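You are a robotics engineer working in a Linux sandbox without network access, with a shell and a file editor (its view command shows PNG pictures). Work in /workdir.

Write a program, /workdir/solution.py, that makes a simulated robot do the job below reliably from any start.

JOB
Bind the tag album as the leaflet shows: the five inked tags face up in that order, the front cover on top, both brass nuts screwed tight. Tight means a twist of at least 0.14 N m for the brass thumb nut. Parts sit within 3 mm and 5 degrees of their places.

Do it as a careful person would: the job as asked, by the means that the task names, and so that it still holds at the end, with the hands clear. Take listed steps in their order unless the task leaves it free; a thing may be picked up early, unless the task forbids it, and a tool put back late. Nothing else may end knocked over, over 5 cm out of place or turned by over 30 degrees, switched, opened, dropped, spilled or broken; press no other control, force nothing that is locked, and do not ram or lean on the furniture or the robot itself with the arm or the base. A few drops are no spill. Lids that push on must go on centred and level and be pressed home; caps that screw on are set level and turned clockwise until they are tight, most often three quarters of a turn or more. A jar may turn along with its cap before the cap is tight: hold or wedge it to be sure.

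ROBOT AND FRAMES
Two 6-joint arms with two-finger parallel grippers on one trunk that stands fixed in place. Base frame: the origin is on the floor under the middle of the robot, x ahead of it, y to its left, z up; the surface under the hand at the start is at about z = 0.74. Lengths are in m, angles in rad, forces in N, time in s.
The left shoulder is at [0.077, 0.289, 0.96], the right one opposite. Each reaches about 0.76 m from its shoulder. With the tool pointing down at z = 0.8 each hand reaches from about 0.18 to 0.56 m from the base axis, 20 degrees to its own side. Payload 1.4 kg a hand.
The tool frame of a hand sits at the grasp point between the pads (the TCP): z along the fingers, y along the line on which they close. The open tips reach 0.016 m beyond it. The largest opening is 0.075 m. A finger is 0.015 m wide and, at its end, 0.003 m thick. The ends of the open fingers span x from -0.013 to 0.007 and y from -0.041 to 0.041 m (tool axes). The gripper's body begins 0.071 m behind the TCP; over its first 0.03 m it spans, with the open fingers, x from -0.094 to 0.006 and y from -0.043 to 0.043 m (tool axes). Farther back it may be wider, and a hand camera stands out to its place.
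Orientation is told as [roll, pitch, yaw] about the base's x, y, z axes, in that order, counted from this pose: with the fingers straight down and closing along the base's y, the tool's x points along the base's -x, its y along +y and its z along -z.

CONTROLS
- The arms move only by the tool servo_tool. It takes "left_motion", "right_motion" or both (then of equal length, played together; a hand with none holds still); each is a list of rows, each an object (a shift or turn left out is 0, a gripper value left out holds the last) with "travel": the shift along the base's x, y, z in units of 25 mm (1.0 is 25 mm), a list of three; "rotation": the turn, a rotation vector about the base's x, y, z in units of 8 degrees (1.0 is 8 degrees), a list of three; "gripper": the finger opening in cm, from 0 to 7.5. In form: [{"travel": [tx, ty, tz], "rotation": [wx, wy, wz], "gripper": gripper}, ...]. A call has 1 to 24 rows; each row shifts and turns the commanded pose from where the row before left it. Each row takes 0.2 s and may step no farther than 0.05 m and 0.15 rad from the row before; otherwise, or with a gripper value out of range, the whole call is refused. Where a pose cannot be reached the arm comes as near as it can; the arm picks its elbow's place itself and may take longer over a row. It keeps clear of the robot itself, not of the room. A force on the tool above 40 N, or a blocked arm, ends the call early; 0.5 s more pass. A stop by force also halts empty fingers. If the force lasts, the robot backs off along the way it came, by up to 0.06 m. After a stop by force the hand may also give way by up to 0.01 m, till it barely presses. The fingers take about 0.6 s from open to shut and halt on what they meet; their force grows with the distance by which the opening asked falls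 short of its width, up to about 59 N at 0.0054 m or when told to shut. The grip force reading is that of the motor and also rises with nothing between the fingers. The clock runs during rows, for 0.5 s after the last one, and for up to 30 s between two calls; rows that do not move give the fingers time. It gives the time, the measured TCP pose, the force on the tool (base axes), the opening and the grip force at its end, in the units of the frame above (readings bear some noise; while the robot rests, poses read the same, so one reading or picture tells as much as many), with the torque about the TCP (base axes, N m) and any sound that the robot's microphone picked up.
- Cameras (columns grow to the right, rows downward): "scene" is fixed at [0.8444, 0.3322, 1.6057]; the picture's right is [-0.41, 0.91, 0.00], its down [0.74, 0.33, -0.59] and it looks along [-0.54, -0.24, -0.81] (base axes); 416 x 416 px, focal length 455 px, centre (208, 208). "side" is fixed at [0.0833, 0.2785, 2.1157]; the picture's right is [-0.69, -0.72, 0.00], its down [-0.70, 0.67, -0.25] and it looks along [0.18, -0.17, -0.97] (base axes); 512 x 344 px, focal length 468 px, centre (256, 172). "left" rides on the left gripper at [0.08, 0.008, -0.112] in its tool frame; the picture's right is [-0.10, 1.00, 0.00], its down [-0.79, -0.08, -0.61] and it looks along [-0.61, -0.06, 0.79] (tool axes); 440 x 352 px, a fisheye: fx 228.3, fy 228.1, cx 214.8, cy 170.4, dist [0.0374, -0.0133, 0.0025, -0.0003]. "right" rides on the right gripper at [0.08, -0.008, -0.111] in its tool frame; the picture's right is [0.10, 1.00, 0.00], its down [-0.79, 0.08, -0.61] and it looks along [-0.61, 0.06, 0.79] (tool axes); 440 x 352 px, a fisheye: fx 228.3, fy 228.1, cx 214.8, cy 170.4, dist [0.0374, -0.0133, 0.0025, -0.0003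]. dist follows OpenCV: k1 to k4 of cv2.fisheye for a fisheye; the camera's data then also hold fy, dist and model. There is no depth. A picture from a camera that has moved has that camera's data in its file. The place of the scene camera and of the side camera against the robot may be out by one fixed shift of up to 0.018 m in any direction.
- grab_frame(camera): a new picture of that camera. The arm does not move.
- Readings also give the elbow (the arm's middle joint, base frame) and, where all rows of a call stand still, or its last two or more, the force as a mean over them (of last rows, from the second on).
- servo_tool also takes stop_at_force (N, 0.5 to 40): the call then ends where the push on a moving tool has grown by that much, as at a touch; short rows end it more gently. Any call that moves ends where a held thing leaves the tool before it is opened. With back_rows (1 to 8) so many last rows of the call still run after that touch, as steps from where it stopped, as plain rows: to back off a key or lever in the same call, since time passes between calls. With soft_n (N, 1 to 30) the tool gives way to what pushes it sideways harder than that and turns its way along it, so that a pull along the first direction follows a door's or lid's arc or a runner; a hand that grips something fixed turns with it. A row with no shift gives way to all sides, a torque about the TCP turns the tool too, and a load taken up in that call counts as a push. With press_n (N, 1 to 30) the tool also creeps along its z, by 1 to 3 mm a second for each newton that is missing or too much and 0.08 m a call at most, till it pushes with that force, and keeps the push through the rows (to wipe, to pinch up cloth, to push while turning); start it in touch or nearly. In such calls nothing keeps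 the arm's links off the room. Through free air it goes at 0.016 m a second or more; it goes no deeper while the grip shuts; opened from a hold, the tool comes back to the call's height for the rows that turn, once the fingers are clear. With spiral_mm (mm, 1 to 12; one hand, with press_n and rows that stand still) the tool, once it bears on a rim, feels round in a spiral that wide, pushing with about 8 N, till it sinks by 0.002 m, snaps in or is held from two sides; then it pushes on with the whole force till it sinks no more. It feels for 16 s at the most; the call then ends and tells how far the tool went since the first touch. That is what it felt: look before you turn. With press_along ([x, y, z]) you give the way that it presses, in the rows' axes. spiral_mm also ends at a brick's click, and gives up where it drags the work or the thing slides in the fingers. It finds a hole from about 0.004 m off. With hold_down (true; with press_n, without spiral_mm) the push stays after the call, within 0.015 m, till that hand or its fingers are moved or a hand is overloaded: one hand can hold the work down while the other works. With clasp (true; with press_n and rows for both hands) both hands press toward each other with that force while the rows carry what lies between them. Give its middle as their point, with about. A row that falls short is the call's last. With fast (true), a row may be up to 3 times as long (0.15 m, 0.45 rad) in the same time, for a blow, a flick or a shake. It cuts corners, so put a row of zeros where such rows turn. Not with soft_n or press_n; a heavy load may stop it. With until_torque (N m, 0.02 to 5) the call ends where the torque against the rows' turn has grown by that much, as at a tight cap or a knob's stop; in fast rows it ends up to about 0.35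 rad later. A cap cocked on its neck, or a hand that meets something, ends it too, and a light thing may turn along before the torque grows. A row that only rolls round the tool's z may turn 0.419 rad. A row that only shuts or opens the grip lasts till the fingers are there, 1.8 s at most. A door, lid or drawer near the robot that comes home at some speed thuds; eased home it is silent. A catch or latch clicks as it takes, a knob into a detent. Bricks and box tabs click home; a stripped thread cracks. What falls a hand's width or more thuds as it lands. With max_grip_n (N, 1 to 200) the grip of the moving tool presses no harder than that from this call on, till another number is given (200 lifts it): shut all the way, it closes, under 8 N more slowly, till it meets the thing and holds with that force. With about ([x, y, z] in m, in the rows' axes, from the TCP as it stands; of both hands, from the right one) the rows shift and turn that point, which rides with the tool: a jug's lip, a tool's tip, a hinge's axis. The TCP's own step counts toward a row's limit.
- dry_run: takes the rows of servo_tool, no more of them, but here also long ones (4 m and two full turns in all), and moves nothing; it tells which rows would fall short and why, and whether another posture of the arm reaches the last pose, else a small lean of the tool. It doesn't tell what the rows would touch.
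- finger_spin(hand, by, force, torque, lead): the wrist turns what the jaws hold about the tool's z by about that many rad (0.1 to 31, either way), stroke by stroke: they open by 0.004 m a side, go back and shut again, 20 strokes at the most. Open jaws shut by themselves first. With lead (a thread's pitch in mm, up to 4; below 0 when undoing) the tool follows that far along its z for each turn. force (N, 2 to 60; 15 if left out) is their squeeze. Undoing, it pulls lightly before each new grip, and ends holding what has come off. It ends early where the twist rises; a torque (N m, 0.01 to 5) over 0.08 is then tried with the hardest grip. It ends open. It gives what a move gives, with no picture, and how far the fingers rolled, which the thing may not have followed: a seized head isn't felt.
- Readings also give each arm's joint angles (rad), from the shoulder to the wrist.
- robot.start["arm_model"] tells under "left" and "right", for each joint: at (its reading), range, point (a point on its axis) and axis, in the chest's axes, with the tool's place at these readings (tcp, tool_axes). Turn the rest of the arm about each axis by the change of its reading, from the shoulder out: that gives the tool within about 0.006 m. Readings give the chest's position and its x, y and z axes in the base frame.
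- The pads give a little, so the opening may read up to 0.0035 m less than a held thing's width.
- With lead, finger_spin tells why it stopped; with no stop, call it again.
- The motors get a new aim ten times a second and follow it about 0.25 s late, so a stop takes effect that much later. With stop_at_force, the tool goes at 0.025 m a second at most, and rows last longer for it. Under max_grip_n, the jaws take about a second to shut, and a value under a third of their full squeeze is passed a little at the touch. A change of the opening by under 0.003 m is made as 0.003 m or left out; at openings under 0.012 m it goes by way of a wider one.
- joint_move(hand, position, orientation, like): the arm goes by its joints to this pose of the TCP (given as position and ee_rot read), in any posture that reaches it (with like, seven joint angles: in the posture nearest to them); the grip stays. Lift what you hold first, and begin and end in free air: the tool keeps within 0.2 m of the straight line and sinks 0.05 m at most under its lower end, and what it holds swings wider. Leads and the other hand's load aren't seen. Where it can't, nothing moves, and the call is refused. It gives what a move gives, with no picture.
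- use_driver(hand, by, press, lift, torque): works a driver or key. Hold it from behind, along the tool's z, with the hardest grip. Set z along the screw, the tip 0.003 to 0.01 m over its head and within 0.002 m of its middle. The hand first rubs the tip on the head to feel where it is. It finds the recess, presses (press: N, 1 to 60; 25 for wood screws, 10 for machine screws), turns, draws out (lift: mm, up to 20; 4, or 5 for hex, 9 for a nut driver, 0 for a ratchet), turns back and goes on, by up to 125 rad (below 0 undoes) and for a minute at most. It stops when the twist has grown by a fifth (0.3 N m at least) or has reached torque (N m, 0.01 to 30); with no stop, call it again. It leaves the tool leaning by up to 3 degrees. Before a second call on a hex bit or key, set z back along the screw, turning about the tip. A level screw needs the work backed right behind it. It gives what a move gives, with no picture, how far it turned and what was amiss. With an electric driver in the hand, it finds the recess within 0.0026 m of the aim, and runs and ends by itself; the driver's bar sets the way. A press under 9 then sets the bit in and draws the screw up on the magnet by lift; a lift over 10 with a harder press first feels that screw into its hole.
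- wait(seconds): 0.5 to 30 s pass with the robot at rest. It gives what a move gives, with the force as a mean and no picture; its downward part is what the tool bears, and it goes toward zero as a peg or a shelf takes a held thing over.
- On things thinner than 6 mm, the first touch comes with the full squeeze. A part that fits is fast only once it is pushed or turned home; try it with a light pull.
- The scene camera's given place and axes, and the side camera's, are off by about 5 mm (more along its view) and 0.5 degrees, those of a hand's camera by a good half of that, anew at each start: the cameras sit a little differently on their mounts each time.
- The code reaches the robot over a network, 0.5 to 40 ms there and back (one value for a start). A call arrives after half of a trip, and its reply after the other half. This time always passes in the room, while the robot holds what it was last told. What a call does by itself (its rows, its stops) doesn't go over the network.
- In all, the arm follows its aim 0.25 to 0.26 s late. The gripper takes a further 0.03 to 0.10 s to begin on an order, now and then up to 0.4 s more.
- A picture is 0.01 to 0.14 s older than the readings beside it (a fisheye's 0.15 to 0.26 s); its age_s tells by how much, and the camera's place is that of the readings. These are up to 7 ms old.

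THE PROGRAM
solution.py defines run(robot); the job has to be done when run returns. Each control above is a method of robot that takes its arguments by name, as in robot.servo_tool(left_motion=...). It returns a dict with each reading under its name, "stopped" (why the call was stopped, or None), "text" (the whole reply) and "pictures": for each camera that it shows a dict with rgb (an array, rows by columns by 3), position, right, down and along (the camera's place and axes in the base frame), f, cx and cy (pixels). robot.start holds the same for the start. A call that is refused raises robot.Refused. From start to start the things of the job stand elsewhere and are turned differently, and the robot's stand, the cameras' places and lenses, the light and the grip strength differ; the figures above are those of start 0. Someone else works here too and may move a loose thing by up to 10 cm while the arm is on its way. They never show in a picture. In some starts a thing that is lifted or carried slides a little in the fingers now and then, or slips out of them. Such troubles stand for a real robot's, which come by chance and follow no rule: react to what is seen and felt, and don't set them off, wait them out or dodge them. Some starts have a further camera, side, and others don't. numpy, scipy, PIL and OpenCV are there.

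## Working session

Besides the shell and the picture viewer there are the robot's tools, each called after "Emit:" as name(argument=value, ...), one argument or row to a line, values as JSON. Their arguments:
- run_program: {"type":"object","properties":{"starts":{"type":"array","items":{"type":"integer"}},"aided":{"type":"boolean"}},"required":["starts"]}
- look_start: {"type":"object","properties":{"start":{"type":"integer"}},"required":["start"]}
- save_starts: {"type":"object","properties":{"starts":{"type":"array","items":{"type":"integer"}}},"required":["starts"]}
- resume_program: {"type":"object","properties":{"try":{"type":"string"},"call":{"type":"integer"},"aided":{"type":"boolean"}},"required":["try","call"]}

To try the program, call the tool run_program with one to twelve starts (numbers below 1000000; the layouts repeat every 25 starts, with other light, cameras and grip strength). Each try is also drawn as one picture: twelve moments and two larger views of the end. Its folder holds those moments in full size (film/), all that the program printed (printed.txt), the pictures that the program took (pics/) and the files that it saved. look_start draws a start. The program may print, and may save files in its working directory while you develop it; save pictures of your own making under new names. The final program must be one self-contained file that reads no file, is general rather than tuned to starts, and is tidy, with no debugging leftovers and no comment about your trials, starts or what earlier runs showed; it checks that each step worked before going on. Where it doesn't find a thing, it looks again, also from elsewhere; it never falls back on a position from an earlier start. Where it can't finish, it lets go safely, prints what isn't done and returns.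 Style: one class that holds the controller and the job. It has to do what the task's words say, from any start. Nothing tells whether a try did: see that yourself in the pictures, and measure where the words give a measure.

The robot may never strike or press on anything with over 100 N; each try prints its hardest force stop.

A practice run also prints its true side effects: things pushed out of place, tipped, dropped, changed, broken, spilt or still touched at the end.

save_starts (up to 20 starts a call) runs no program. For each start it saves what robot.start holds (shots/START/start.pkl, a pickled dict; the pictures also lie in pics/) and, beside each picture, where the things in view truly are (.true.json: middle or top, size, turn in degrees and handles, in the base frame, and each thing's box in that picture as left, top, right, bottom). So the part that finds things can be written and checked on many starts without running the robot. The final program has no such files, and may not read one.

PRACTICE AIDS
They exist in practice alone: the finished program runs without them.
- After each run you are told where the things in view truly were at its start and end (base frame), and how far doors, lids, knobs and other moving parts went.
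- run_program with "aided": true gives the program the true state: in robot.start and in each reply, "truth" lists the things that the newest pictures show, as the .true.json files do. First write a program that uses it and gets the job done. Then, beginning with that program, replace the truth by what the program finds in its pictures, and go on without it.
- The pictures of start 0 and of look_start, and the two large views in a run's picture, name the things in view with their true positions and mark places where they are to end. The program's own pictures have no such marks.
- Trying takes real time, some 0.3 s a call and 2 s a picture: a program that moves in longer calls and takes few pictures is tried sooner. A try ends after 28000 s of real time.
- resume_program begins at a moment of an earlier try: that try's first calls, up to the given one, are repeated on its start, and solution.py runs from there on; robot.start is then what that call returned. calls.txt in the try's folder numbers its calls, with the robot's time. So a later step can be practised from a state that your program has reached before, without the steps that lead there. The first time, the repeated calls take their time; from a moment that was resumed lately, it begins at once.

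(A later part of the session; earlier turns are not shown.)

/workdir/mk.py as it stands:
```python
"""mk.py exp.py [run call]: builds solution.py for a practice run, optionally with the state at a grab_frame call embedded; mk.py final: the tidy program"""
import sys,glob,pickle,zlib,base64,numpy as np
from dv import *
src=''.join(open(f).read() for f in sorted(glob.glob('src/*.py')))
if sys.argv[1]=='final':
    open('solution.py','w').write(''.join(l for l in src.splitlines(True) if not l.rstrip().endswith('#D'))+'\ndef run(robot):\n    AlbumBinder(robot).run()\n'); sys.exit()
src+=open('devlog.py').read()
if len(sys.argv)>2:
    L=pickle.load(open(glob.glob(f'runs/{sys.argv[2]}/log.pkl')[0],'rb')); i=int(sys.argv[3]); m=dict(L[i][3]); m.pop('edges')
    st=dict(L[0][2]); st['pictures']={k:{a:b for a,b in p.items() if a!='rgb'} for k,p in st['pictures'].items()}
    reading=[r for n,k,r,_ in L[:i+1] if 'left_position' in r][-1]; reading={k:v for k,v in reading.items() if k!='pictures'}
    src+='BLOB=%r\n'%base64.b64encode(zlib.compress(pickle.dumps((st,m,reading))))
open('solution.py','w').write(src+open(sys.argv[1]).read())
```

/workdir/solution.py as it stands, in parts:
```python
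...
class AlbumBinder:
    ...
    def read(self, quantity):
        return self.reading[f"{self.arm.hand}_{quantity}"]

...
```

```bash
cd /workdir && sed -n 1,330p src/40_job.py
```

```text
    # ------------------------------------------------------------------ taking and placing

    def watch(self, name):
        """Looks, and makes sure that a part is still about where it was."""
        before = self.place(name)
        view = self.look(name)
        if name not in self.places or np.linalg.norm(gap(before, self.place(name)) * [1, 1, 1, 0, 0, 0.1]) > 0.03:
            raise RuntimeError(f"the {name} is not where it was")
        return view

    def approach(self, name, goal, heights, grip=None):
        """Goes over a pose, which may change with what is seen of a part, and comes down towards it in steps."""
        start, end = self.tool(), raised(goal(), heights[0])
        legs = int(np.linalg.norm(end[:3, 3] - start[:3, 3]) / 0.13)
        for share in np.arange(1, legs + 1) / (legs + 1):
            halt = shifted(start, gap(start, end) * share)
            if self.solve(halt) is not None:
                self.move(halt)
                self.watch(name)
        for height in heights:
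            self.move(raised(goal(), height), grip=grip)
            self.watch(name)

    def settle(self, name, goal, weights, tries):
        """Looks and corrects until the weighted miss from the goal is under one, or a little more in the end."""
        start = self.tool()
        for attempt in range(tries):
            self.watch(name)
            if np.linalg.norm(gap(start, goal())[:3]) > 0.03:
                break
            miss = np.linalg.norm(weights @ gap(self.tool(), goal()))
            self.say("settle", attempt, round(miss, 2), gap(self.tool(), goal()) * 1000)  #D
            if miss < 1 + 0.07 * attempt:
                return
            self.nudge(goal(), weights)
        raise RuntimeError(f"the hand does not come to rest at the {name}")

    def pinch(self, name, goal, opening, sizes, force, sink=0.0):
        """Shuts the fingers at a pose by a part, or after a light push down from there by sink; gives their width.

        sizes say how exactly the tool has to stand.
        """
        self.approach(name, goal, (0.06, 0.02), opening)
        self.move(goal(), 0.03)
        self.settle(name, goal, tolerances(flat(0, 0, 0, yaw_of(goal())), *sizes), 12)
        if sink:
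            self.swing(-sink, 0.01, press=0.3)
        return self.set_grip(0.0, force)

    def take(self, name, grip, opening, sizes, force, widths, lift, sink=0.0):
        """Takes and lifts a part by a grip given in its frame; the fingers should then read between the widths."""
        width = self.pinch(name, lambda: self.place(name) @ grip, opening, sizes, force, sink)
        self.say("grip", name, width, self.read("gripper_force"))  #D
        if not widths[0] < width < widths[1]:
            raise RuntimeError(f"the fingers missed the {name}")
        self.origin = SimpleNamespace(angles=self.arm.angles, opening=opening, firm=not sink)
        slide = 0.2 * SHAPES[name].slide * (name not in NUTS)
        self.put(name, self.in_tool(name), slide + [0.002, 0.002, 0, 0, 0, 0], ARM)
        self.look()
        self.rise(lift)
        met = np.concatenate([met for other, met in self.look().edges.items() if name in self.chain(other)])
        if len(met) >= 5 and met.mean() < 0.4:
            raise RuntimeError(f"the {name} did not come up with the fingers")

    def release(self, opening):
        name = self.held()
        self.lay(name, self.place(name), 0.003)
        self.let_go(opening)

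    def put_back(self):
        """Returns what the hand holds to where it was taken."""
        name = self.held()
        for height in (0.04, 0.001):
            self.move(raised(self.tool(self.origin.angles), height), 0.06)
        self.release(self.origin.opening)
        self.forget(name)
        self.rise(0.05)

    # ------------------------------------------------------------------ onto the posts

    def posts_for(self, name):  #D
        return POSTS if name in LEAVES else POSTS[[NUTS.index(name)]]  #D
#D
    def holes(self, name):
        """The lower ends of a part's holes, in its own frame."""
        return np.c_[POSTS, [-SHAPES[name].thickness] * 2] if name in LEAVES else np.array([[0, 0, -NUT_HEIGHT]])

    def heights(self, name):
        """How far the held part's holes are above the posts' tops."""
        holes = apply(inv(self.place(BACK)) @ self.place(name), self.holes(name))
        return holes[:, 2] - self.misjudged - (POST_HEIGHT - CHAMFER)

    def feel(self, name):
        """Looks after a move in touch, in which the held part and the album may both have shifted."""
        self.doubt(name, 0.12 * SHAPES[name].slide, keep=True)
        self.doubt(BACK, [0.001, 0.001, 0, 0, 0, 0.015], keep=True)
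        self.look(trusting=True)

    def aim(self, name, seat):
        """Brings the held part to where a short swing down takes it to the seat, a pose on the album's back."""
        def goal():
            return self.place(BACK) @ seat @ inv(self.places[name])

        shoulder = self.jacobian()[:, 1] / self.jacobian()[2, 1]
        rows = [*np.eye(6)[3:] / [[0.04], [0.04], [0.2]]]
        for hole in apply(self.place(BACK) @ seat, self.holes(name)):
            motion = np.c_[np.eye(3), np.cross(np.eye(3), hole - goal()[:3, 3]).T]
            slope = motion @ shoulder
            rows += [*(motion[:2] - np.outer(slope[:2] / slope[2], motion[2])) / 0.0008, motion[2] / 0.003]
        self.move(shifted(goal(), shoulder * 0.006), 0.03)
        self.settle(BACK, lambda: shifted(goal(), shoulder * 0.006), np.array(rows), 20)

    def lower(self, name, entry, depth, pushes):
        """Lowers the held part, with up to so many ever harder pushes where it sticks; tells whether it got deep.

        It swings down until its holes are past the posts' tops by entry, and then goes straight on to depth.
        """
        in_hand, stalls = apply(self.places[name], self.holes(name)), 0
        for attempt in range(12):
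            before = self.heights(name)
            slide = np.linalg.norm(apply(self.places[name], self.holes(name)) - in_hand, axis=1).max()
            self.say("lower", attempt, (np.c_[apply(inv(self.place(BACK)) @ self.place(name), self.holes(name))[:, :2] - self.posts_for(name), before] * 1000).ravel(), round(slide * 1000, 1), stalls, self.read("wrist_force"))  #D
            entered = before.max() < -entry
            if entered and (stalls or before.min() < 0.002 - depth):
                return True
            if stalls > pushes or slide > 0.004 and not entered:
                break
            if entered:
                self.move(raised(self.tool(), -min(before.min() + depth, 0.01)), 0.015, press=0.2 + 1.5 * stalls)
            else:
                self.swing(-before.max() - 0.005, 0.01, press=0.2 + 1.5 * stalls)
            self.feel(name)
            stalls = stalls + 1 if self.heights(name).max() > before.max() - 0.0015 else 0
        return False

    def leaf_goes_on(self, name):
        if self.lower(name, 0.004, min(POST_HEIGHT - self.stack_height() - 0.006, 0.016), 3 if self.origin.firm else 1):
            return True
        self.misjudged = np.clip(self.misjudged + self.heights(name).max() - CHAMFER / 2, -0.004, 0.003)
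        return False

    def album_follows(self, name):
        """Pulls lightly on the held nut; the album's end comes up with a nut that is on its post."""
        low, before = self.arm.angles, self.heights(name)[0]
        for _ in range(4):
            missing = 0.009 - gap(self.tool(low), self.tool())[2]
            if missing > 0.0012:
                self.swing(missing, 0.01)
        level = self.memory()
        self.doubt(BACK, [0.002, 0.002, 0.004, 0.06, 0.06, 0.03], keep=True)
        self.look(trusting=True)
        gain = self.heights(name)[0] - before
        self.say("pull", round(before * 1000, 1), round(gain * 1000, 1))  #D
        self.recall(level)
        return gain < 0.003

    def nut_goes_on(self, name):
        self.lower(name, 0.0016, 0.003, 2)
        height = self.heights(name)[0]
        if self.album_follows(name):
            self.swing(-0.0105, 0.01, press=1.0)
            return True
        self.misjudged += np.clip(height - CHAMFER, 0, 0.0015)
        return False

    def slip_on(self, name, seat, goes_on):
        """Puts the held part over the posts; seat is its pose on the album's back as its holes meet their tops.

        Pictures tell least about distances along the line of sight.  A miss shows how high the posts' tops seem to
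        be, so the next aim is moved along that line, and later a little to one side or another as well.
        """
        self.misjudged = -0.001 * (name in LEAVES)
        self.doubt(BACK, [0.002, 0.002, 0, 0, 0, 0.02], keep=True)
        self.approach(BACK, lambda: self.place(BACK) @ seat @ inv(self.places[name]), (0.04, 0.016))
        for dx, dy in ((0, 0), (0, 0), (-0.0012, 0), (0.0012, 0), (0, 0.0012), (0, -0.0012)):
            ray = self.place(BACK)[:3, :3].T @ gap(self.tool() @ self.arm.mount, self.place(name))[:3]
            ray[:2] *= 0.5 if name in LEAVES else 1.0
            self.aim(name, pose(self.misjudged * ray / ray[2]) @ seat @ flat(dx, dy))
            if goes_on(name):
                return
            self.rise(0.012 - min(self.heights(name).min(), 0))
        self.rise(0.03)
        self.put_back()
        raise RuntimeError(f"the {name} does not go onto the posts")

    # ------------------------------------------------------------------ the album's place

    def work_spot(self):
        """A pose between the boards' near ends where both hands reach the album and one can turn its nuts."""
        for name in BOARDS.values():
            self.hand_for(name)
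        left, right = (apply(self.whereabouts(name), np.c_[SHAPES[name].outline, np.zeros(4)])
                       for name in BOARDS.values())
        x = np.clip(min(left[:, 0].min(), right[:, 0].min()) + 0.005, 0.38, 0.42)
        low, high = right[:, 1].max() + 0.08, left[:, 1].min() - 0.08

        def strain(y):
            near, far = sorted(self.distance(hand, POSTS[1] + [x, y]) for hand in SIDES)
            return max(near, far - 0.075, 0.455) + 0.1 * abs(y + 0.03)

        return flat(x, min(np.linspace(low, high, 15), key=strain), SHAPES[BACK].level)

    def album_ready(self):
        miss = gap(self.whereabouts(BACK), self.work_spot())
        return np.linalg.norm(miss[:2] + [0.01, 0]) < 0.04 and (abs(miss[5]) < 0.3 or COVER in self.stack)

    def arrange(self):
        """Brings the album to the work spot if it is not there."""
        for _ in range(4):
            hand = self.hand_for(BACK)
            if self.album_ready():
                return
            self.use(hand)
            self.locate(BACK)
            self.shift_album(self.work_spot())
        raise RuntimeError("the album does not get to the work spot")

    def shift_album(self, spot):
        """Carries the album by a post to a spot, and turns it as far towards the spot's yaw as the wrist allows."""
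        here = self.place(BACK)
        height = max(self.stack_height() + 0.0085, POST_HEIGHT - 0.009)
        for share, lean, roll, post in product((1, 0.7, 0.4, 0), (0.15, 0.3, 0.45, 0.6),
                                               sorted(np.linspace(-1.8, 1.8, 13), key=abs), POSTS):
            point = apply(here, [*post, height])
            grip = inv(here) @ grip_pose(point, self.heading(point) + roll, lean)
            there = flat(*spot[:3, 3], yaw_of(here) + share * wrap(yaw_of(spot) - yaw_of(here)))
            if self.reaches(here @ grip, there @ grip):
                break
        else:
            raise RuntimeError("the album is out of reach")
        self.say("shift", share, lean, roll, post)  #D
        lift = 0.006 if self.stack else 0.035
        self.take(BACK, grip, 0.04, (0.002, 0.004, 0.002, 0.04, 0.06, 0.2), 200, (0.001, 0.021), lift)
        self.move(raised(there, lift) @ inv(self.places[BACK]), 0.08)
        self.look()
        for _ in range(2):
            self.move(there @ inv(self.places[BACK]), 0.03)
            self.look()
        there = flat(*self.place(BACK)[:2, 3], SHAPES[BACK].level, yaw_of(self.place(BACK)))
        self.release(0.04)
        self.lay(BACK, there, 0.003)
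        self.doubt(ARM, ARM_DOUBT / 5, keep=True)
        self.look(BACK)
        self.rise(0.05)
        self.look(BACK)

    # ------------------------------------------------------------------ leaves and nuts

    def fetch(self, name, take):
        """Gets a part into the nearer hand, with the album ready and found by that hand."""
        if not self.held():
            in_the_way = self.fell_by_album(name)
            if not in_the_way:
                self.arrange()
            self.use(self.hand_for(name))
            if BACK not in self.places and not in_the_way:
                self.locate(BACK)
            self.locate(name)
            self.restart_command()
            take(name)
        if BACK not in self.places:
            self.locate(BACK)

    def take_leaf(self, name):
        """Takes a leaf by its long edges: deep from its slats, else with the fingertips down on what it lies on."""
        shape, place = SHAPES[name], self.place(name)
        if name in self.handled:
            depth, sink, sizes = -0.003, shape.thickness + 0.0035, (0.004, 0.0015, 0.0012, 0.012, 0.05, 0.03)
        else:
            depth, sink, sizes = shape.thickness + 0.005, 0.0, (0.005, 0.002, 0.0015, 0.025, 0.04, 0.04)
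        self.handled.add(name)
        on_album = raised(self.whereabouts(BACK), POST_HEIGHT)
        for shift, lean in product((0, -0.015, 0.015, -0.03, 0.03, 0.038), LEANS):
            grip = grip_pose(np.array([shift, 0, -depth]), 0, lean, TIP)
            if self.reaches(place @ grip, on_album @ grip):
                self.say("leaf grip", shift, lean, round(depth, 4))  #D
                self.take(name, grip, shape.width + (0.011 if sink else 0.016), sizes, LEAF_GRIP,
                          (shape.width - 0.004, shape.width + 0.003), 0.04, sink)
                return
        raise RuntimeError(f"the {name} is out of reach")

    def fell_by_album(self, name):
        part, album = self.whereabouts(name), self.whereabouts(BACK)
        return (name in (*self.handled, *NUTS) and part is not None and album is not None
                and np.linalg.norm(gap(album, part)[:2]) < 0.1)

    def stance(self, name, spot):
        """A level frame at a spot of a loose leaf."""
        return flat(*apply(self.place(name), [*spot, 0]), yaw_of(self.place(name)))

    def shove(self, name, spot, start, end):
        """Takes the shut fingertips down to one point and on to another, both counted from a spot of a loose leaf."""
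        def at(point):
            return self.stance(name, spot) @ grip_pose(np.array(point), 0, lean, TIP)

        for lean in LEANS:
            if self.reaches(at(start), at(end)):
                break
        self.say("shove", name, spot, lean)  #D
        self.approach(name, lambda: at(start), (0.06, 0.025), 0.0)
        weights = tolerances(np.eye(4), 0.002, 0.0015, 0.003, 0.2, 0.2, 0.2)
        self.settle(name, lambda: raised(at(start), 0.014), weights, 12)
        for goal in (at(start), at(end)):
            self.move(goal, 0.02)
        self.rise(0.06)

    def post_in(self, name, hole):
        """Shuts the fingers just over a loose leaf's hole to feel whether a post stands in it.

        They stand with an upright side towards the leaf's edge, so as to miss a post that is just beyond it.
        """
        for roll, lean in ((-np.pi / 2, 0.1), (-np.pi / 2, 0.2), (np.pi / 2, 0.7), (np.pi / 2, 0.6)):
            grip = grip_pose(np.array([0, 0, 0.004]), roll, lean, TIP)
            if self.reaches(self.stance(name, hole) @ grip):
                sizes = (0.0015, 0.003, 0.0015, 0.05, 0.08, 0.1)
                found = self.pinch(name, lambda: self.stance(name, hole) @ grip, 0.025, sizes, 20) > 0.0015
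                self.say("post", hole, lean, round(roll, 1), self.read("width"), self.read("wrist_force"))  #D
                if found:
                    self.set_grip(0.025)
                self.rise(0.03)
                return found
        return False

    def fell_home(self, name):
        """Sees to a leaf that is loose again until it can be taken; tells whether it is on the posts instead.

        One that leans is shoved off its prop, one with no room for a finger at its side is dragged clear by a hole,
        and one that has caught on the posts is pressed down.
        """
        half = SHAPES[name].width / 2
```

```bash
cd /workdir && sed -n 331,603p src/40_job.py; cat devlog.py full.py
```

```text
        for attempt in range(6):
            self.use(self.hand_for(name))
            self.forget(BACK)
            self.locate(name)
            self.look(BACK)
            place, on_album = self.place(name), BACK not in self.places and self.fell_by_album(name)
            slope, upper = abs(place[2, 1]), np.sign(place[2, 1])
            walls = [side for side in (-1, 1) if not on_album and self.floor(place[:3, 3]) == TABLE
                     and self.floor(apply(place, [0, side * (half + 0.01), 0])) > TABLE]
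            self.say("fell", name, on_album, walls, self.place(name)[2, :2] * 100, self.place(name)[:3, 3] * 1000)  #D
            if on_album and (slope < 0.26 or attempt % 3 == 2) and all(self.post_in(name, hole) for hole in POSTS):
                self.shove(name, POSTS.mean(0), (0, 0, 0), (0, 0, -0.007))
                return True
            if slope > 0.26:
                self.shove(name, (0, upper * half), (0, 0.012 * upper, -0.009), (0, -0.018 * upper, -0.011))
            elif walls and attempt < 4:
                self.shove(name, POSTS[0], (0, 0.002 * walls[0], -0.004), (0, -0.035 * walls[0], -0.005))
            else:
                return False
        raise RuntimeError(f"the {name} does not lie level")

    def lies_flat(self, name):
        """Looks whether the leaf last put on lies flat and square on the album."""
        self.doubt(name, [0.0015, 0.0015, 0.004, 0.08, 0.04, 0.03])
        self.look()
        self.get_clear()
        view = self.look()
        if name not in self.places or view.edges[name].mean() < 0.55:
            return False
        miss = gap(flat(0, 0, self.stack_height()), self.places[name])
        self.say("seated", name, round(view.edges[name].mean(), 2), miss * 1000)  #D
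        return (np.abs(miss) < [0.003, 0.003, 0.004, 0.09, 0.06, 0.07]).all()

    def add_leaf(self, name):
        if self.held() or name not in self.handled or not self.fell_home(name):
            self.fetch(name, self.take_leaf)
            self.slip_on(name, flat(0, 0, POST_HEIGHT - CHAMFER + SHAPES[name].thickness), self.leaf_goes_on)
            self.release(0.07)
        self.lay(BACK, flat(*self.place(name)[:2, 3], SHAPES[BACK].level, yaw_of(self.place(name))), 0.002)
        self.stack.append(name)
        try:
            self.load_album()
            if not self.lies_flat(name):
                raise RuntimeError(f"the {name} does not lie flat on the album")
        except RuntimeError:
            self.stack.pop()
            self.forget(BACK)
            raise
        self.handled.remove(name)
        self.load_album()

    def bumps(self, tool):
        """How many points of the fingers would at this pose be in a board, in the album or in what is on its posts."""
        points = apply(tool, FINGERS)
        inside = points[:, 2] < [self.floor(point) - 0.002 for point in points]
        for name, post in zip(NUTS, POSTS):
            offsets = apply(inv(self.whereabouts(BACK)), points) - [*post, POST_HEIGHT + 0.005]
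            inside |= (np.hypot(*offsets.T[:2]) < (0.011 if name in self.turned else 0.005)) & (offsets[:, 2] < 0)
        return inside.sum()

    def tipping_plan(self, spot):
        """The hand's yaw and lean at the fallen nut and at a spot: to tip it over if that can be done, else to move it.

        A nut on its rim tips onto its foot if its head faces the camera's side.  It is set down facing the side,
        where the wrist has the most play.
        """
        centre, axis = self.place(FALLEN)[:3, 3], self.place(FALLEN)[:3, 2]
        on_rim = abs(axis[2]) < 0.5
        yaws = [np.arctan2(-axis[1], -axis[0])] if on_rim else self.heading(centre) + np.linspace(-1.8, 1.8, 13)
        plans = [(0, yaw, 0, *TIPPING) for yaw in yaws if axis[2] < 0.5]
        plans += [(1.5 + quarter % 2 + abs(lean - 0.2), yaw, quarter * np.pi / 2, lean, lean)
                  for yaw, quarter, lean in product(yaws, range(4 if on_rim else 1), (0, 0.15, 0.3, 0.45, 0.6))]

        def cost(plan):
            rank, yaw, twist, lean, _ = plan
            roll = abs(wrap(yaw + twist - self.heading(centre)))
            return rank + self.bumps(grip_pose(centre, yaw + twist, lean, END)) + 0.1 * roll

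        for _, yaw, twist, first, last in sorted(plans, key=cost):
            if self.reaches(grip_pose(centre, yaw + twist, first, END)):
                for roll in (1.57, -1.57, 1.3, -1.3, 1.8, -1.8) if on_rim or first != last else (0,):
                    if self.reaches(grip_pose(spot, self.heading(spot) + roll + twist, last, END)):
                        return (yaw + twist, first), (self.heading(spot) + roll + twist, last)
        raise RuntimeError(f"the {FALLEN} is out of reach")

    def tip_nut(self):
        """Brings the fallen nut to the middle of the album's cover, and nearer to upright if the arm can."""
        def spot():
            return apply(self.place(BACK), [0, -0.006, self.stack_height() + 0.0125])

        def grip():
            centre = self.place(FALLEN)[:3, 3]
            return grip_pose(np.r_[centre[:2], max(centre[2], self.floor(centre) + 0.006)], *first, END)

        first, last = self.tipping_plan(spot())
        self.say("tip", *np.round([wrap(first[0] - self.heading(spot())), first[1], wrap(last[0] - self.heading(spot())), last[1]], 2), self.bumps(grip()))  #D
        width = self.pinch(FALLEN, grip, 0.034, (0.0015, 0.003, 0.0015, 0.04, 0.05, 0.08), 25)
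        self.say("grip", FALLEN, width, self.read("gripper_force"))  #D
        if not 0.008 < width < 0.022:
            raise RuntimeError(f"the fingers missed the {FALLEN}")
        self.get_clear()
        self.put(FALLEN, pose(spot()), np.zeros(6))
        self.forget(FALLEN)
        self.approach(BACK, lambda: grip_pose(spot(), *last, END), (0.04, 0.015, 0.002))
        self.settle(BACK, lambda: grip_pose(spot(), *last, END), tolerances(np.eye(4), *[0.003] * 2, 0.0015, *[0.08] * 3), 12)
        self.swing(-0.004, 0.01, press=0.3)
        self.let_go(0.034)

    def set_upright(self, name):
        """Sees to a nut that may have fallen until it stands on its foot with room for the fingers."""
        self.forget(name)
        if name in self.hints:
            self.hints[FALLEN] = self.hints.pop(name)
        for _ in range(6):
            self.hand_for(BACK)
            self.use(self.hand_for(FALLEN))
            self.locate(BACK)
            self.locate(FALLEN)
            for roll in (-0.5, -1.0, 1.0, 0.5):
                if self.sight(*self.place(FALLEN)[:2, 3], 0.21, roll):
                    self.watch(BACK if BACK in self.places else FALLEN)
            place = self.place(FALLEN)
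            self.say("rests", self.rest_scores.argmax(), np.round(100 * (self.rest_scores - self.rest_scores.max())).astype(int).tolist())  #D
            if place[2, 2] > 0.5 and not self.bumps(grip_pose(place[:3, 3], self.heading(place[:3, 3]), 0.3)):
                self.forget(FALLEN)
                self.hints[name] = self.hints.pop(FALLEN)
                return
            self.restart_command()
            self.tip_nut()
        raise RuntimeError(f"the {name} does not get onto its foot")

    def take_nut(self, name):
        """Takes a nut so that the hand can also hold it over its post."""
        place = self.place(name)
        post = apply(self.place(BACK), [*POSTS[NUTS.index(name)], POST_HEIGHT + NUT_HEIGHT])
        self.lay(name, flat(*place[:3, 3], self.heading(place[:3, 3])), 0.003)
        for lean in (0.25, 0.35, 0.45, 0.55, 0.62, 0.15):
            grip = grip_pose(np.array([0, 0, -0.0035]), 0, lean)
            if self.reaches(self.place(name) @ grip, flat(*post, self.heading(post)) @ grip):
                self.say("nut grip", lean)  #D
                self.take(name, grip, 0.038, (0.0015, 0.003, 0.0015, 0.03, 0.05, 0.2), 25, (0.0175, 0.021), 0.04)
                return
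        raise RuntimeError(f"the {name} is out of reach")

    def add_nut(self, name):
        if not self.held():
            self.nut_tries += 1
            if self.nut_tries > len(self.turned) + 1:
                self.set_upright(name)
        self.fetch(name, self.take_nut)
        top = [*POSTS[NUTS.index(name)], POST_HEIGHT - CHAMFER + NUT_HEIGHT]
        yaw = self.heading(apply(self.place(BACK), top)) - yaw_of(self.place(BACK))
        self.slip_on(name, flat(*top, yaw), self.nut_goes_on)
        self.release(0.045)
        self.turned[name] = 0.0
        self.load_album()

    def at_nut(self, name, roll):
        """Tool pose with the pads round a nut on its post and the fingertips just clear of the cover."""
        point = apply(self.place(BACK), [*self.places[name][:2, 3], self.stack_height() + 0.0095])
        return grip_pose(point, self.heading(point) + roll, STROKE_LEAN)

    def grip_nut(self, name):
        def goal():
            return self.at_nut(name, STROKE)

        if np.linalg.norm(apply(self.tool(), PAD) - apply(goal(), PAD)) > 0.012:
            self.get_clear()
            self.approach(BACK, goal, (0.05, 0.025), 0.045)
            self.move(goal(), 0.03)
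        else:
            self.move(goal())
        self.settle(BACK, goal, tolerances(flat(0, 0, 0, yaw_of(goal())), 0.0015, 0.002, 0.0015, 0.035, 0.05, 0.1), 12)
        width = self.set_grip(0.0)
        self.say("grip", name, width, self.read("gripper_force"))  #D
        if width < 0.0175 and self.turned[name] < 2 * np.pi:
            del self.turned[name]
            raise RuntimeError(f"the {name} is not on its post")
        if not 0.0175 < width < 0.021:
            raise RuntimeError(f"the fingers missed the {name}")

    def stroke(self, name):
        """Turns the gripped nut clockwise, bearing down so that the album stays; True once it is tight."""
        twists, first = self.twists[name], len(self.twists[name])
        centre, start, album = apply(self.at_nut(name, 0), PAD), self.turned[name], yaw_of(self.place(BACK))
        seat = 2 * np.pi * (POST_HEIGHT - NUT_SOCKET - self.stack_height()) / PITCH
        x, y = POSTS[NUTS.index(name)]
        roll, along = STROKE, 0.0
        while roll > 0.1 - STROKE and along < 0.25:
            extra = np.array(twists[-3:]) - np.median(twists) if len(twists) > 3 else np.zeros(1)
            rising, near = extra.mean() > 0.045 or extra[-1] > 0.09, self.turned[name] > seat - 4
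            roll -= min(0.2 if rising else 0.5 if near else 1.6, roll + STROKE)
            self.move(grip_pose(centre, self.heading(centre) + roll, STROKE_LEAN), press=self.press)
            lever = self.tool()[:3, 3] - apply(self.tool(), PAD)
            twists.append(self.read("moment")[2] + np.cross(lever, self.read("wrist_force"))[2])
            self.turned[name] = start + STROKE - roll - along
            if self.read("width") < 0.0172:
                raise RuntimeError(f"the {name} slipped in the fingers")
            self.doubt(BACK, [0.002, 0.002, 0, 0, 0, 0], keep=True)
            self.spread[SLOTS[BACK], SLOTS[BACK]] += 0.1 ** 2 * np.outer(*[[y, -x, 0, 0, 0, 1]] * 2)
            self.look(BACK)
            if BACK not in self.places:
                raise RuntimeError(f"the album turned with the {name}")
            along = wrap(album - yaw_of(self.place(BACK)))
            self.turned[name] = start + STROKE - roll - along
            self.say("turn", round(self.turned[name], 2), round(twists[-1], 3), round(np.median(twists), 3), "along", round(along, 2), self.read("wrist_force"), self.read("width"))  #D
            if near and len(twists) >= first + 3 and np.mean(twists[-3:]) > np.median(twists) + 0.13:
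                return True
        if along >= 0.25:
            self.press = min(self.press + 2, 20)
        return False

    def screw(self, name):
        """Gives a nut one stroke, having first put it on its post if it is not there."""
        if name not in self.turned:
            self.add_nut(name)
        self.arrange()
        post = apply(self.whereabouts(BACK), [*POSTS[NUTS.index(name)], 0])
        if self.distance(self.arm.hand, post) > 0.475:
            self.use(self.nearest(post))
        if BACK not in self.places:
            self.locate(BACK)
        self.grip_nut(name)
        self.felt[name] += self.stroke(name)
        self.let_go(0.045)
        self.doubt(BACK, [0.002, 0.002, 0, 0, 0, 0.04], keep=True)
        self.load_album()
        self.watch(BACK)

    # ------------------------------------------------------------------ the whole job

    def back_off(self, keep_hold):
        """Gets the hand into free air after a mishap."""
        name = self.held()
        if name and self.read("width") < (0.0008 if name == BACK else 0.7 * SHAPES[name].width):
            self.forget(name)
        if not self.held():
            self.set_grip(min(0.075, max(0.045, self.read("width") + 0.02)))
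        self.get_clear()
        self.restart_command()
        if self.held() == BACK or self.held() and not keep_hold:
            self.put_back()
        if not self.held():
            self.forget_all()
            self.arm.offset = self.arm.usual_offset

    def persist(self, step, *arguments):
        """Does a step, and after a mishap takes it up again from what is then seen; tells whether it got done."""
        for attempt in range(10):
            try:
                if attempt:
                    self.back_off(keep_hold=attempt % 3)
                step(*arguments)
                self.arm.usual_offset = self.arm.offset
                return True
            except (RuntimeError, self.robot.Refused) as mishap:
                print(f"Mishap: {mishap}.")
                self.say("MISHAP", mishap)  #D
        return False

    def steps(self):
        """The job's steps in order; each nut gets strokes until it has been felt tight in two grips."""
        yield self.use, "left"
        yield from ((self.survey, hand) for hand in ("right", "left"))
        yield from ((self.add_leaf, name) for name in LEAVES)
        yield from ((self.screw, name) for name, _ in product(NUTS, range(30)) if self.felt[name] < 2)

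    def run(self):
        if not all(self.persist(*step) for step in self.steps()):
            self.persist(self.back_off, False)
        self.persist(self.park)
        undone = [name for name in LEAVES if name not in self.stack] + [name for name in NUTS if self.felt[name] < 2]
        print("Not done: " + ", ".join(undone) + "." if undone else "The album is bound and both nuts are tight.")

import pickle as _pickle, time as _time, traceback as _tb
class _Proxy:
    def __init__(s, robot):
        s._r = robot; s.start = robot.start; s.Refused = robot.Refused; s.log = [('start', {}, robot.start, None)]; s.tag = None; s.notes=[]
    def __getattr__(s, name):
        f = getattr(s._r, name)
        def call(**k):
            r = f(**k)
            if 'pictures' in r and name!='grab_frame': r['pictures']={}
            s.log.append((name, k, r, s.tag))
            if r.get('stopped') or any(w in r['text'] for w in ('reach','leant','heard')): s.notes.append('%d ! %s %s %s'%(len(s.log) - 1, name, r.get('stopped'), [l for l in r['text'].split('\n') if any(w in l for w in ('reach','leant','heard'))]))
            return r
        return call
    def save(s):
        for e in s.log:
            for p in e[2].get('pictures',{}).values():
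                if isinstance(p.get('rgb'),np.ndarray) and e[0]!='start': p['jpg']=cv2.imencode('.jpg',p.pop('rgb'),[cv2.IMWRITE_JPEG_QUALITY,96,cv2.IMWRITE_JPEG_SAMPLING_FACTOR,cv2.IMWRITE_JPEG_SAMPLING_FACTOR_444])[1]
        _pickle.dump(s.log, open('log.pkl', 'wb')); open('notes.txt','w').write('\n'.join(s.notes)+'\n')
np.set_printoptions(precision=1, suppress=True, linewidth=200, legacy='1.25')
_NAMES={'album back':BACK,'album front cover':COVER,'album tag board':'left board','album cover board':'right board',**{c+' album tag':c+' tag' for c in('blue','green','yellow','orange','pink')}}
_STATE=('places','carriers','hints','spread','origin','misjudged','handled','stack','nut_tries','rest_scores','turned','twists','felt','press')
class Dev(AlbumBinder):
    def say(s,*a): s.robot.notes.append('%d %.0fs %s '%(len(s.robot.log)-1,s.reading['time_s'],s.arm.hand[0])+' '.join(str(x) for x in a))
    def look(s,*a,**k):
        v=AlbumBinder.look(s,*a,**k); s.snap(v); return v
    def persist(s,step,*a):
        s.say('==',step.__name__,*a); return AlbumBinder.persist(s,step,*a)
    def snap(s,v):
        import copy
        s.robot.log[-1]=s.robot.log[-1][:3]+(dict(state=copy.deepcopy({k:getattr(s,k) for k in _STATE}),opening=v.opening,hand=s.arm.hand,
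            arms={h:copy.deepcopy({k:x for k,x in vars(a).items() if k not in('known','axes','points','rest','limits','zero')}) for h,a in s.arms.items()},
            edges={n:(v.strips[n][:,[1,-2]].astype(np.float16),m) for n,m in v.edges.items() if len(m) and len(m)==len(v.strips[n])}),)
def resume(p,blob):
    import base64,zlib
    st,m,reading=_pickle.loads(zlib.decompress(base64.b64decode(blob)))
    p.start=st; p.log[0]=('start',{},st,None); b=Dev(p); b.reading=reading
    b.__dict__.update(m['state'])
    for h,d in m['arms'].items(): b.arms[h].__dict__.update(d)
    b.arm=b.arms[m['hand']]
    return b
def guarded(robot,job):
    p=_Proxy(robot); t=_time.process_time()
    try: job(p)
    except Exception: _tb.print_exc()
    finally: p.save(); print('calls',len(p.log),'pictures',sum(e[0]=='grab_frame' for e in p.log),'cpu %.0f'%(_time.process_time()-t))

def run(robot):
    guarded(robot,lambda p:Dev(p).run())
```

```bash
cd /workdir && export OMP_NUM_THREADS=1 && python mk.py exp23.py && python -c "import ast;ast.parse(open('solution.py').read())" && ls runs | tail -3
```

```text
044_start112
044_start115
044_start122
```

Emit:
run_program(
  starts=[1,2,3,4,5,6],
  aided=true,
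)

```text
start 1: the program ran to its end; ended at 942 s after 711 calls; force stops 0; side effects: none; picture: runs/045_start1/film.png
truly, at the start (base frame, m): album back middle [0.489, 0.073, 0.755], turned -8.0 degrees; blue album tag middle [0.488, 0.315, 0.757], turned -90.0 degrees; green album tag middle [0.626, 0.315, 0.757], turned -90.0 degrees; yellow album tag middle [0.488, 0.229, 0.757], turned -90.0 degrees; orange album tag middle [0.488, 0.401, 0.757], turned -90.0 degrees; pink album tag middle [0.491, -0.118, 0.757], turned -79.0 degrees; album front cover middle [0.508, -0.202, 0.758], turned -79.0 degrees; brass thumb nut middle [0.602, -0.102, 0.754], turned 101.0 degrees; brass thumb nut middle [0.616, -0.171, 0.754], turned 101.0 degrees; album tag board middle [0.55, 0.315, 0.748], turned -90.0 degrees; album cover board middle [0.569, -0.19, 0.748], turned -79.0 degrees
truly, at the end (base frame, m): album back middle [0.385, 0.066, 0.755], turned -89.0 degrees; blue album tag middle [0.385, 0.066, 0.747], turned -89.0 degrees; green album tag middle [0.385, 0.066, 0.749], turned -89.0 degrees; yellow album tag middle [0.385, 0.066, 0.752], turned -89.0 degrees; orange album tag middle [0.385, 0.066, 0.754], turned -89.0 degrees; pink album tag middle [0.385, 0.066, 0.756], turned -89.0 degrees; album front cover middle [0.385, 0.066, 0.76], turned -89.0 degrees; brass thumb nut middle [0.414, 0.085, 0.774], turned 60.0 degrees; brass thumb nut middle [0.35, 0.084, 0.774], turned 113.0 degrees; album tag board middle [0.55, 0.315, 0.748], turned -90.0 degrees; album cover board middle [0.569, -0.19, 0.748], turned -79.0 degrees
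Mishap: dropped first nut.
Mishap: the fallen nut is not where it was.
Mishap: dropped second nut.
Mishap: the album back is no longer where it was.
Mishap: the album back is not where it was.
Mishap: the album back is no longer where it was.
Mishap: the album back is no longer where it was.
Mishap: the album back is not where it was.
Mishap: the album back is no longer where it was.
Mishap: the album back is no longer where it was.
Mishap: the album back is not where it was.
Not done: first nut, second nut.
calls 712 pictures 302 cpu 51

start 2: the program ran to its end; ended at 1152 s after 901 calls; force stops 0; side effects: none; picture: runs/045_start2/film.png
truly, at the start (base frame, m): album back middle [0.394, 0.023, 0.755], turned -46.0 degrees; blue album tag middle [0.36, 0.294, 0.757], turned -103.0 degrees; green album tag middle [0.495, 0.263, 0.757], turned -103.0 degrees; yellow album tag middle [0.341, 0.21, 0.757], turned -103.0 degrees; orange album tag middle [0.379, 0.378, 0.757], turned -103.0 degrees; pink album tag middle [0.359, -0.132, 0.757], turned -97.0 degrees; album front cover middle [0.348, -0.217, 0.758], turned -97.0 degrees; brass thumb nut middle [0.469, -0.152, 0.754], turned 83.0 degrees; brass thumb nut middle [0.46, -0.222, 0.754], turned 83.0 degrees; album cover board middle [0.409, -0.225, 0.748], turned -97.0 degrees; album tag board middle [0.421, 0.28, 0.748], turned -103.0 degrees
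truly, at the end (base frame, m): album back middle [0.373, 0.002, 0.755], turned -83.0 degrees; blue album tag middle [0.374, 0.001, 0.747], turned -83.0 degrees; green album tag middle [0.373, 0.002, 0.749], turned -83.0 degrees; yellow album tag middle [0.374, 0.002, 0.752], turned -83.0 degrees; orange album tag middle [0.373, 0.002, 0.754], turned -83.0 degrees; pink album tag middle [0.374, 0.002, 0.756], turned -83.0 degrees; album front cover middle [0.374, 0.002, 0.76], turned -83.0 degrees; brass thumb nut middle [0.337, 0.015, 0.774], turned -171.0 degrees; brass thumb nut middle [0.401, 0.023, 0.774], turned -55.0 degrees; album tag board middle [0.421, 0.28, 0.748], turned -103.0 degrees; album cover board middle [0.409, -0.225, 0.748], turned -97.0 degrees
Mishap: dropped first nut.
Mishap: the fallen nut is not where it was.
Mishap: the hand does not come to rest at the album back.
Mishap: the hand does not come to rest at the album back.
Mishap: the hand does not come to rest at the second nut.
Mishap: the second nut is no longer where it was.
Mishap: the hand does not come to rest at the second nut.
Mishap: dropped second nut.
Not done: first nut, second nut.
calls 902 pictures 388 cpu 53

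start 3: the program ran to its end; ended at 1269 s after 911 calls; force stops 0; side effects: none; picture: runs/045_start3/film.png
truly, at the start (base frame, m): album back middle [0.485, 0.03, 0.755], turned -139.0 degrees; blue album tag middle [0.35, 0.269, 0.757], turned -92.0 degrees; green album tag middle [0.488, 0.263, 0.757], turned -92.0 degrees; yellow album tag middle [0.346, 0.183, 0.757], turned -92.0 degrees; orange album tag middle [0.353, 0.355, 0.757], turned -92.0 degrees; pink album tag middle [0.365, -0.101, 0.757], turned -96.0 degrees; album front cover middle [0.355, -0.186, 0.758], turned -96.0 degrees; brass thumb nut middle [0.475, -0.119, 0.754], turned 84.0 degrees; brass thumb nut middle [0.468, -0.188, 0.754], turned 84.0 degrees; album tag board middle [0.412, 0.267, 0.748], turned -92.0 degrees; album cover board middle [0.417, -0.193, 0.748], turned -96.0 degrees; album leaflet middle [0.736, 0.136, 0.873], turned -96.0 degrees
truly, at the end (base frame, m): album back middle [0.372, -0.007, 0.755], turned -107.0 degrees; blue album tag middle [0.372, -0.006, 0.747], turned -107.0 degrees; green album tag middle [0.372, -0.006, 0.749], turned -107.0 degrees; yellow album tag middle [0.372, -0.006, 0.752], turned -107.0 degrees; orange album tag middle [0.372, -0.006, 0.754], turned -107.0 degrees; pink album tag middle [0.372, -0.006, 0.756], turned -108.0 degrees; album front cover middle [0.371, -0.007, 0.76], turned -108.0 degrees; brass thumb nut middle [0.406, 0.002, 0.774], turned 81.0 degrees; brass thumb nut middle [0.345, 0.021, 0.774], turned 105.0 degrees; album tag board middle [0.412, 0.267, 0.748], turned -92.0 degrees; album cover board middle [0.417, -0.193, 0.748], turned -96.0 degrees
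Mishap: dropped first nut.
Mishap: the fallen nut is not where it was.
Mishap: the fallen nut is not where it was.
Mishap: the first nut is out of reach.
Mishap: dropped second nut.
Mishap: the second nut is no longer where it was.
Mishap: the second nut is no longer where it was.
Mishap: the album back is no longer where it was.
Mishap: the album back is no longer where it was.
Mishap: the album back is no longer where it was.
Mishap: the second nut is no longer where it was.
Mishap: the second nut is no longer where it was.
Mishap: the album back is no longer where it was.
Mishap: the second nut is no longer where it was.
Not done: first nut, second nut.
calls 912 pictures 403 cpu 77

start 4: the program ran to its end; ended at 864 s after 651 calls; force stops 0; side effects: none; picture: runs/045_start4/film.png
truly, at the start (base frame, m): album back middle [0.462, -0.103, 0.755], turned 89.0 degrees; blue album tag middle [0.44, 0.213, 0.757], turned -88.0 degrees; green album tag middle [0.578, 0.217, 0.757], turned -88.0 degrees; yellow album tag middle [0.443, 0.127, 0.757], turned -88.0 degrees; orange album tag middle [0.438, 0.299, 0.757], turned -88.0 degrees; pink album tag middle [0.416, -0.256, 0.757], turned -85.0 degrees; album front cover middle [0.424, -0.342, 0.758], turned -85.0 degrees; brass thumb nut middle [0.515, -0.24, 0.754], turned -104.0 degrees; brass thumb nut middle [0.531, -0.306, 0.754], turned 80.0 degrees; album tag board middle [0.502, 0.215, 0.748], turned -88.0 degrees; album cover board middle [0.486, -0.336, 0.748], turned -85.0 degrees
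truly, at the end (base frame, m): album back middle [0.365, -0.05, 0.755], turned -93.0 degrees; blue album tag middle [0.365, -0.05, 0.747], turned -93.0 degrees; green album tag middle [0.365, -0.05, 0.749], turned -93.0 degrees; yellow album tag middle [0.365, -0.05, 0.752], turned -93.0 degrees; orange album tag middle [0.365, -0.05, 0.754], turned -93.0 degrees; pink album tag middle [0.366, -0.05, 0.756], turned -93.0 degrees; album front cover middle [0.366, -0.05, 0.76], turned -93.0 degrees; brass thumb nut middle [0.332, -0.03, 0.774], turned -68.0 degrees; brass thumb nut middle [0.396, -0.034, 0.774], turned 117.0 degrees; album cover board middle [0.486, -0.336, 0.748], turned -85.0 degrees; album tag board middle [0.502, 0.215, 0.748], turned -88.0 degrees
Mishap: dropped first nut.
Mishap: the right arm stopped early (stopped in row 2 (right hand): the held thing left the tool; the commanded pose is now the measured one).
Mishap: the album back is no longer where it was.
Mishap: the album back is no longer where it was.
Mishap: the album back is no longer where it was.
Mishap: the album back is no longer where it was.
Mishap: the album back is no longer where it was.
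Mishap: the album back is no longer where it was.
Mishap: the album back is no longer where it was.
Mishap: the album back is no longer where it was.
Mishap: the album back is no longer where it was.
Not done: first nut, second nut.
calls 652 pictures 284 cpu 57

start 5: the program ran to its end; ended at 904 s after 670 calls; force stops 0; side effects: none; picture: runs/045_start5/film.png
truly, at the start (base frame, m): album back middle [0.394, -0.055, 0.755], turned -101.0 degrees; blue album tag middle [0.348, 0.189, 0.757], turned -79.0 degrees; green album tag middle [0.483, 0.217, 0.757], turned -79.0 degrees; yellow album tag middle [0.365, 0.105, 0.757], turned -79.0 degrees; orange album tag middle [0.331, 0.274, 0.757], turned -79.0 degrees; pink album tag middle [0.37, -0.242, 0.757], turned -97.0 degrees; album front cover middle [0.36, -0.327, 0.758], turned -97.0 degrees; brass thumb nut middle [0.481, -0.261, 0.754], turned 83.0 degrees; brass thumb nut middle [0.483, -0.315, 0.754], turned 160.0 degrees; album tag board middle [0.408, 0.202, 0.748], turned -79.0 degrees; album cover board middle [0.422, -0.335, 0.748], turned -97.0 degrees; album leaflet middle [0.696, -0.079, 0.873], turned -85.0 degrees
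truly, at the end (base frame, m): album back middle [0.37, -0.061, 0.755], turned -100.0 degrees; blue album tag middle [0.37, -0.062, 0.747], turned -100.0 degrees; green album tag middle [0.37, -0.061, 0.749], turned -100.0 degrees; yellow album tag middle [0.37, -0.061, 0.752], turned -100.0 degrees; orange album tag middle [0.37, -0.061, 0.754], turned -100.0 degrees; pink album tag middle [0.37, -0.061, 0.756], turned -100.0 degrees; album front cover middle [0.37, -0.062, 0.76], turned -100.0 degrees; brass thumb nut middle [0.339, -0.038, 0.774], turned 120.0 degrees; brass thumb nut middle [0.37, -0.065, 0.768], turned 109.0 degrees; album cover board middle [0.422, -0.335, 0.748], turned -97.0 degrees; album tag board middle [0.408, 0.202, 0.748], turned -79.0 degrees
Mishap: dropped first nut.
Mishap: the first nut is not where it was.
Mishap: the hand does not come to rest at the album back.
Mishap: the hand does not come to rest at the fallen nut.
Mishap: the first nut is no longer where it was.
Mishap: the hand does not come to rest at the fallen nut.
Mishap: the first nut is no longer where it was.
Mishap: the hand does not come to rest at the album back.
Mishap: the album back is no longer where it was.
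Mishap: the album back is no longer where it was.
Not done: first nut, second nut.
calls 671 pictures 294 cpu 52

start 6: the program ran to its end; ended at 1249 s after 926 calls; force stops 0; side effects: none; picture: runs/045_start6/film.png
truly, at the start (base frame, m): album back middle [0.321, 0.014, 0.755], turned 68.0 degrees; blue album tag middle [0.31, 0.25, 0.757], turned -90.0 degrees; green album tag middle [0.448, 0.249, 0.757], turned -90.0 degrees; yellow album tag middle [0.31, 0.164, 0.757], turned -90.0 degrees; orange album tag middle [0.311, 0.336, 0.757], turned -90.0 degrees; pink album tag middle [0.335, -0.189, 0.757], turned -89.0 degrees; album front cover middle [0.336, -0.275, 0.758], turned -89.0 degrees; brass thumb nut middle [0.447, -0.193, 0.754], turned 91.0 degrees; brass thumb nut middle [0.448, -0.263, 0.754], turned 91.0 degrees; album tag board middle [0.372, 0.25, 0.748], turned -90.0 degrees; album cover board middle [0.398, -0.274, 0.748], turned -89.0 degrees; album leaflet middle [0.664, 0.106, 0.873], turned -77.0 degrees
truly, at the end (base frame, m): album back middle [0.405, -0.047, 0.755], turned -89.0 degrees; blue album tag middle [0.405, -0.047, 0.747], turned -89.0 degrees; green album tag middle [0.405, -0.047, 0.749], turned -89.0 degrees; yellow album tag middle [0.405, -0.047, 0.752], turned -89.0 degrees; orange album tag middle [0.405, -0.047, 0.754], turned -89.0 degrees; pink album tag middle [0.405, -0.047, 0.756], turned -89.0 degrees; album front cover middle [0.405, -0.047, 0.76], turned -89.0 degrees; brass thumb nut middle [0.41, -0.048, 0.768], turned 34.0 degrees; brass thumb nut middle [0.37, -0.03, 0.774], turned 116.0 degrees; album tag board middle [0.372, 0.25, 0.748], turned -90.0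 degrees; album cover board middle [0.398, -0.274, 0.748], turned -89.0 degrees; album leaflet middle [0.664, 0.106, 0.873], turned -77.0 degrees
Mishap: dropped first nut.
Mishap: the fallen nut is not where it was.
Mishap: the hand does not come to rest at the album back.
Mishap: the second nut is no longer where it was.
Mishap: the second nut is no longer where it was.
Mishap: the second nut is no longer where it was.
Mishap: the second nut is no longer where it was.
Mishap: the second nut is no longer where it was.
Mishap: the hand does not come to rest at the second nut.
Mishap: the second nut is no longer where it was.
Mishap: the second nut is no longer where it was.
Not done: first nut, second nut.
calls 927 pictures 413 cpu 74
```

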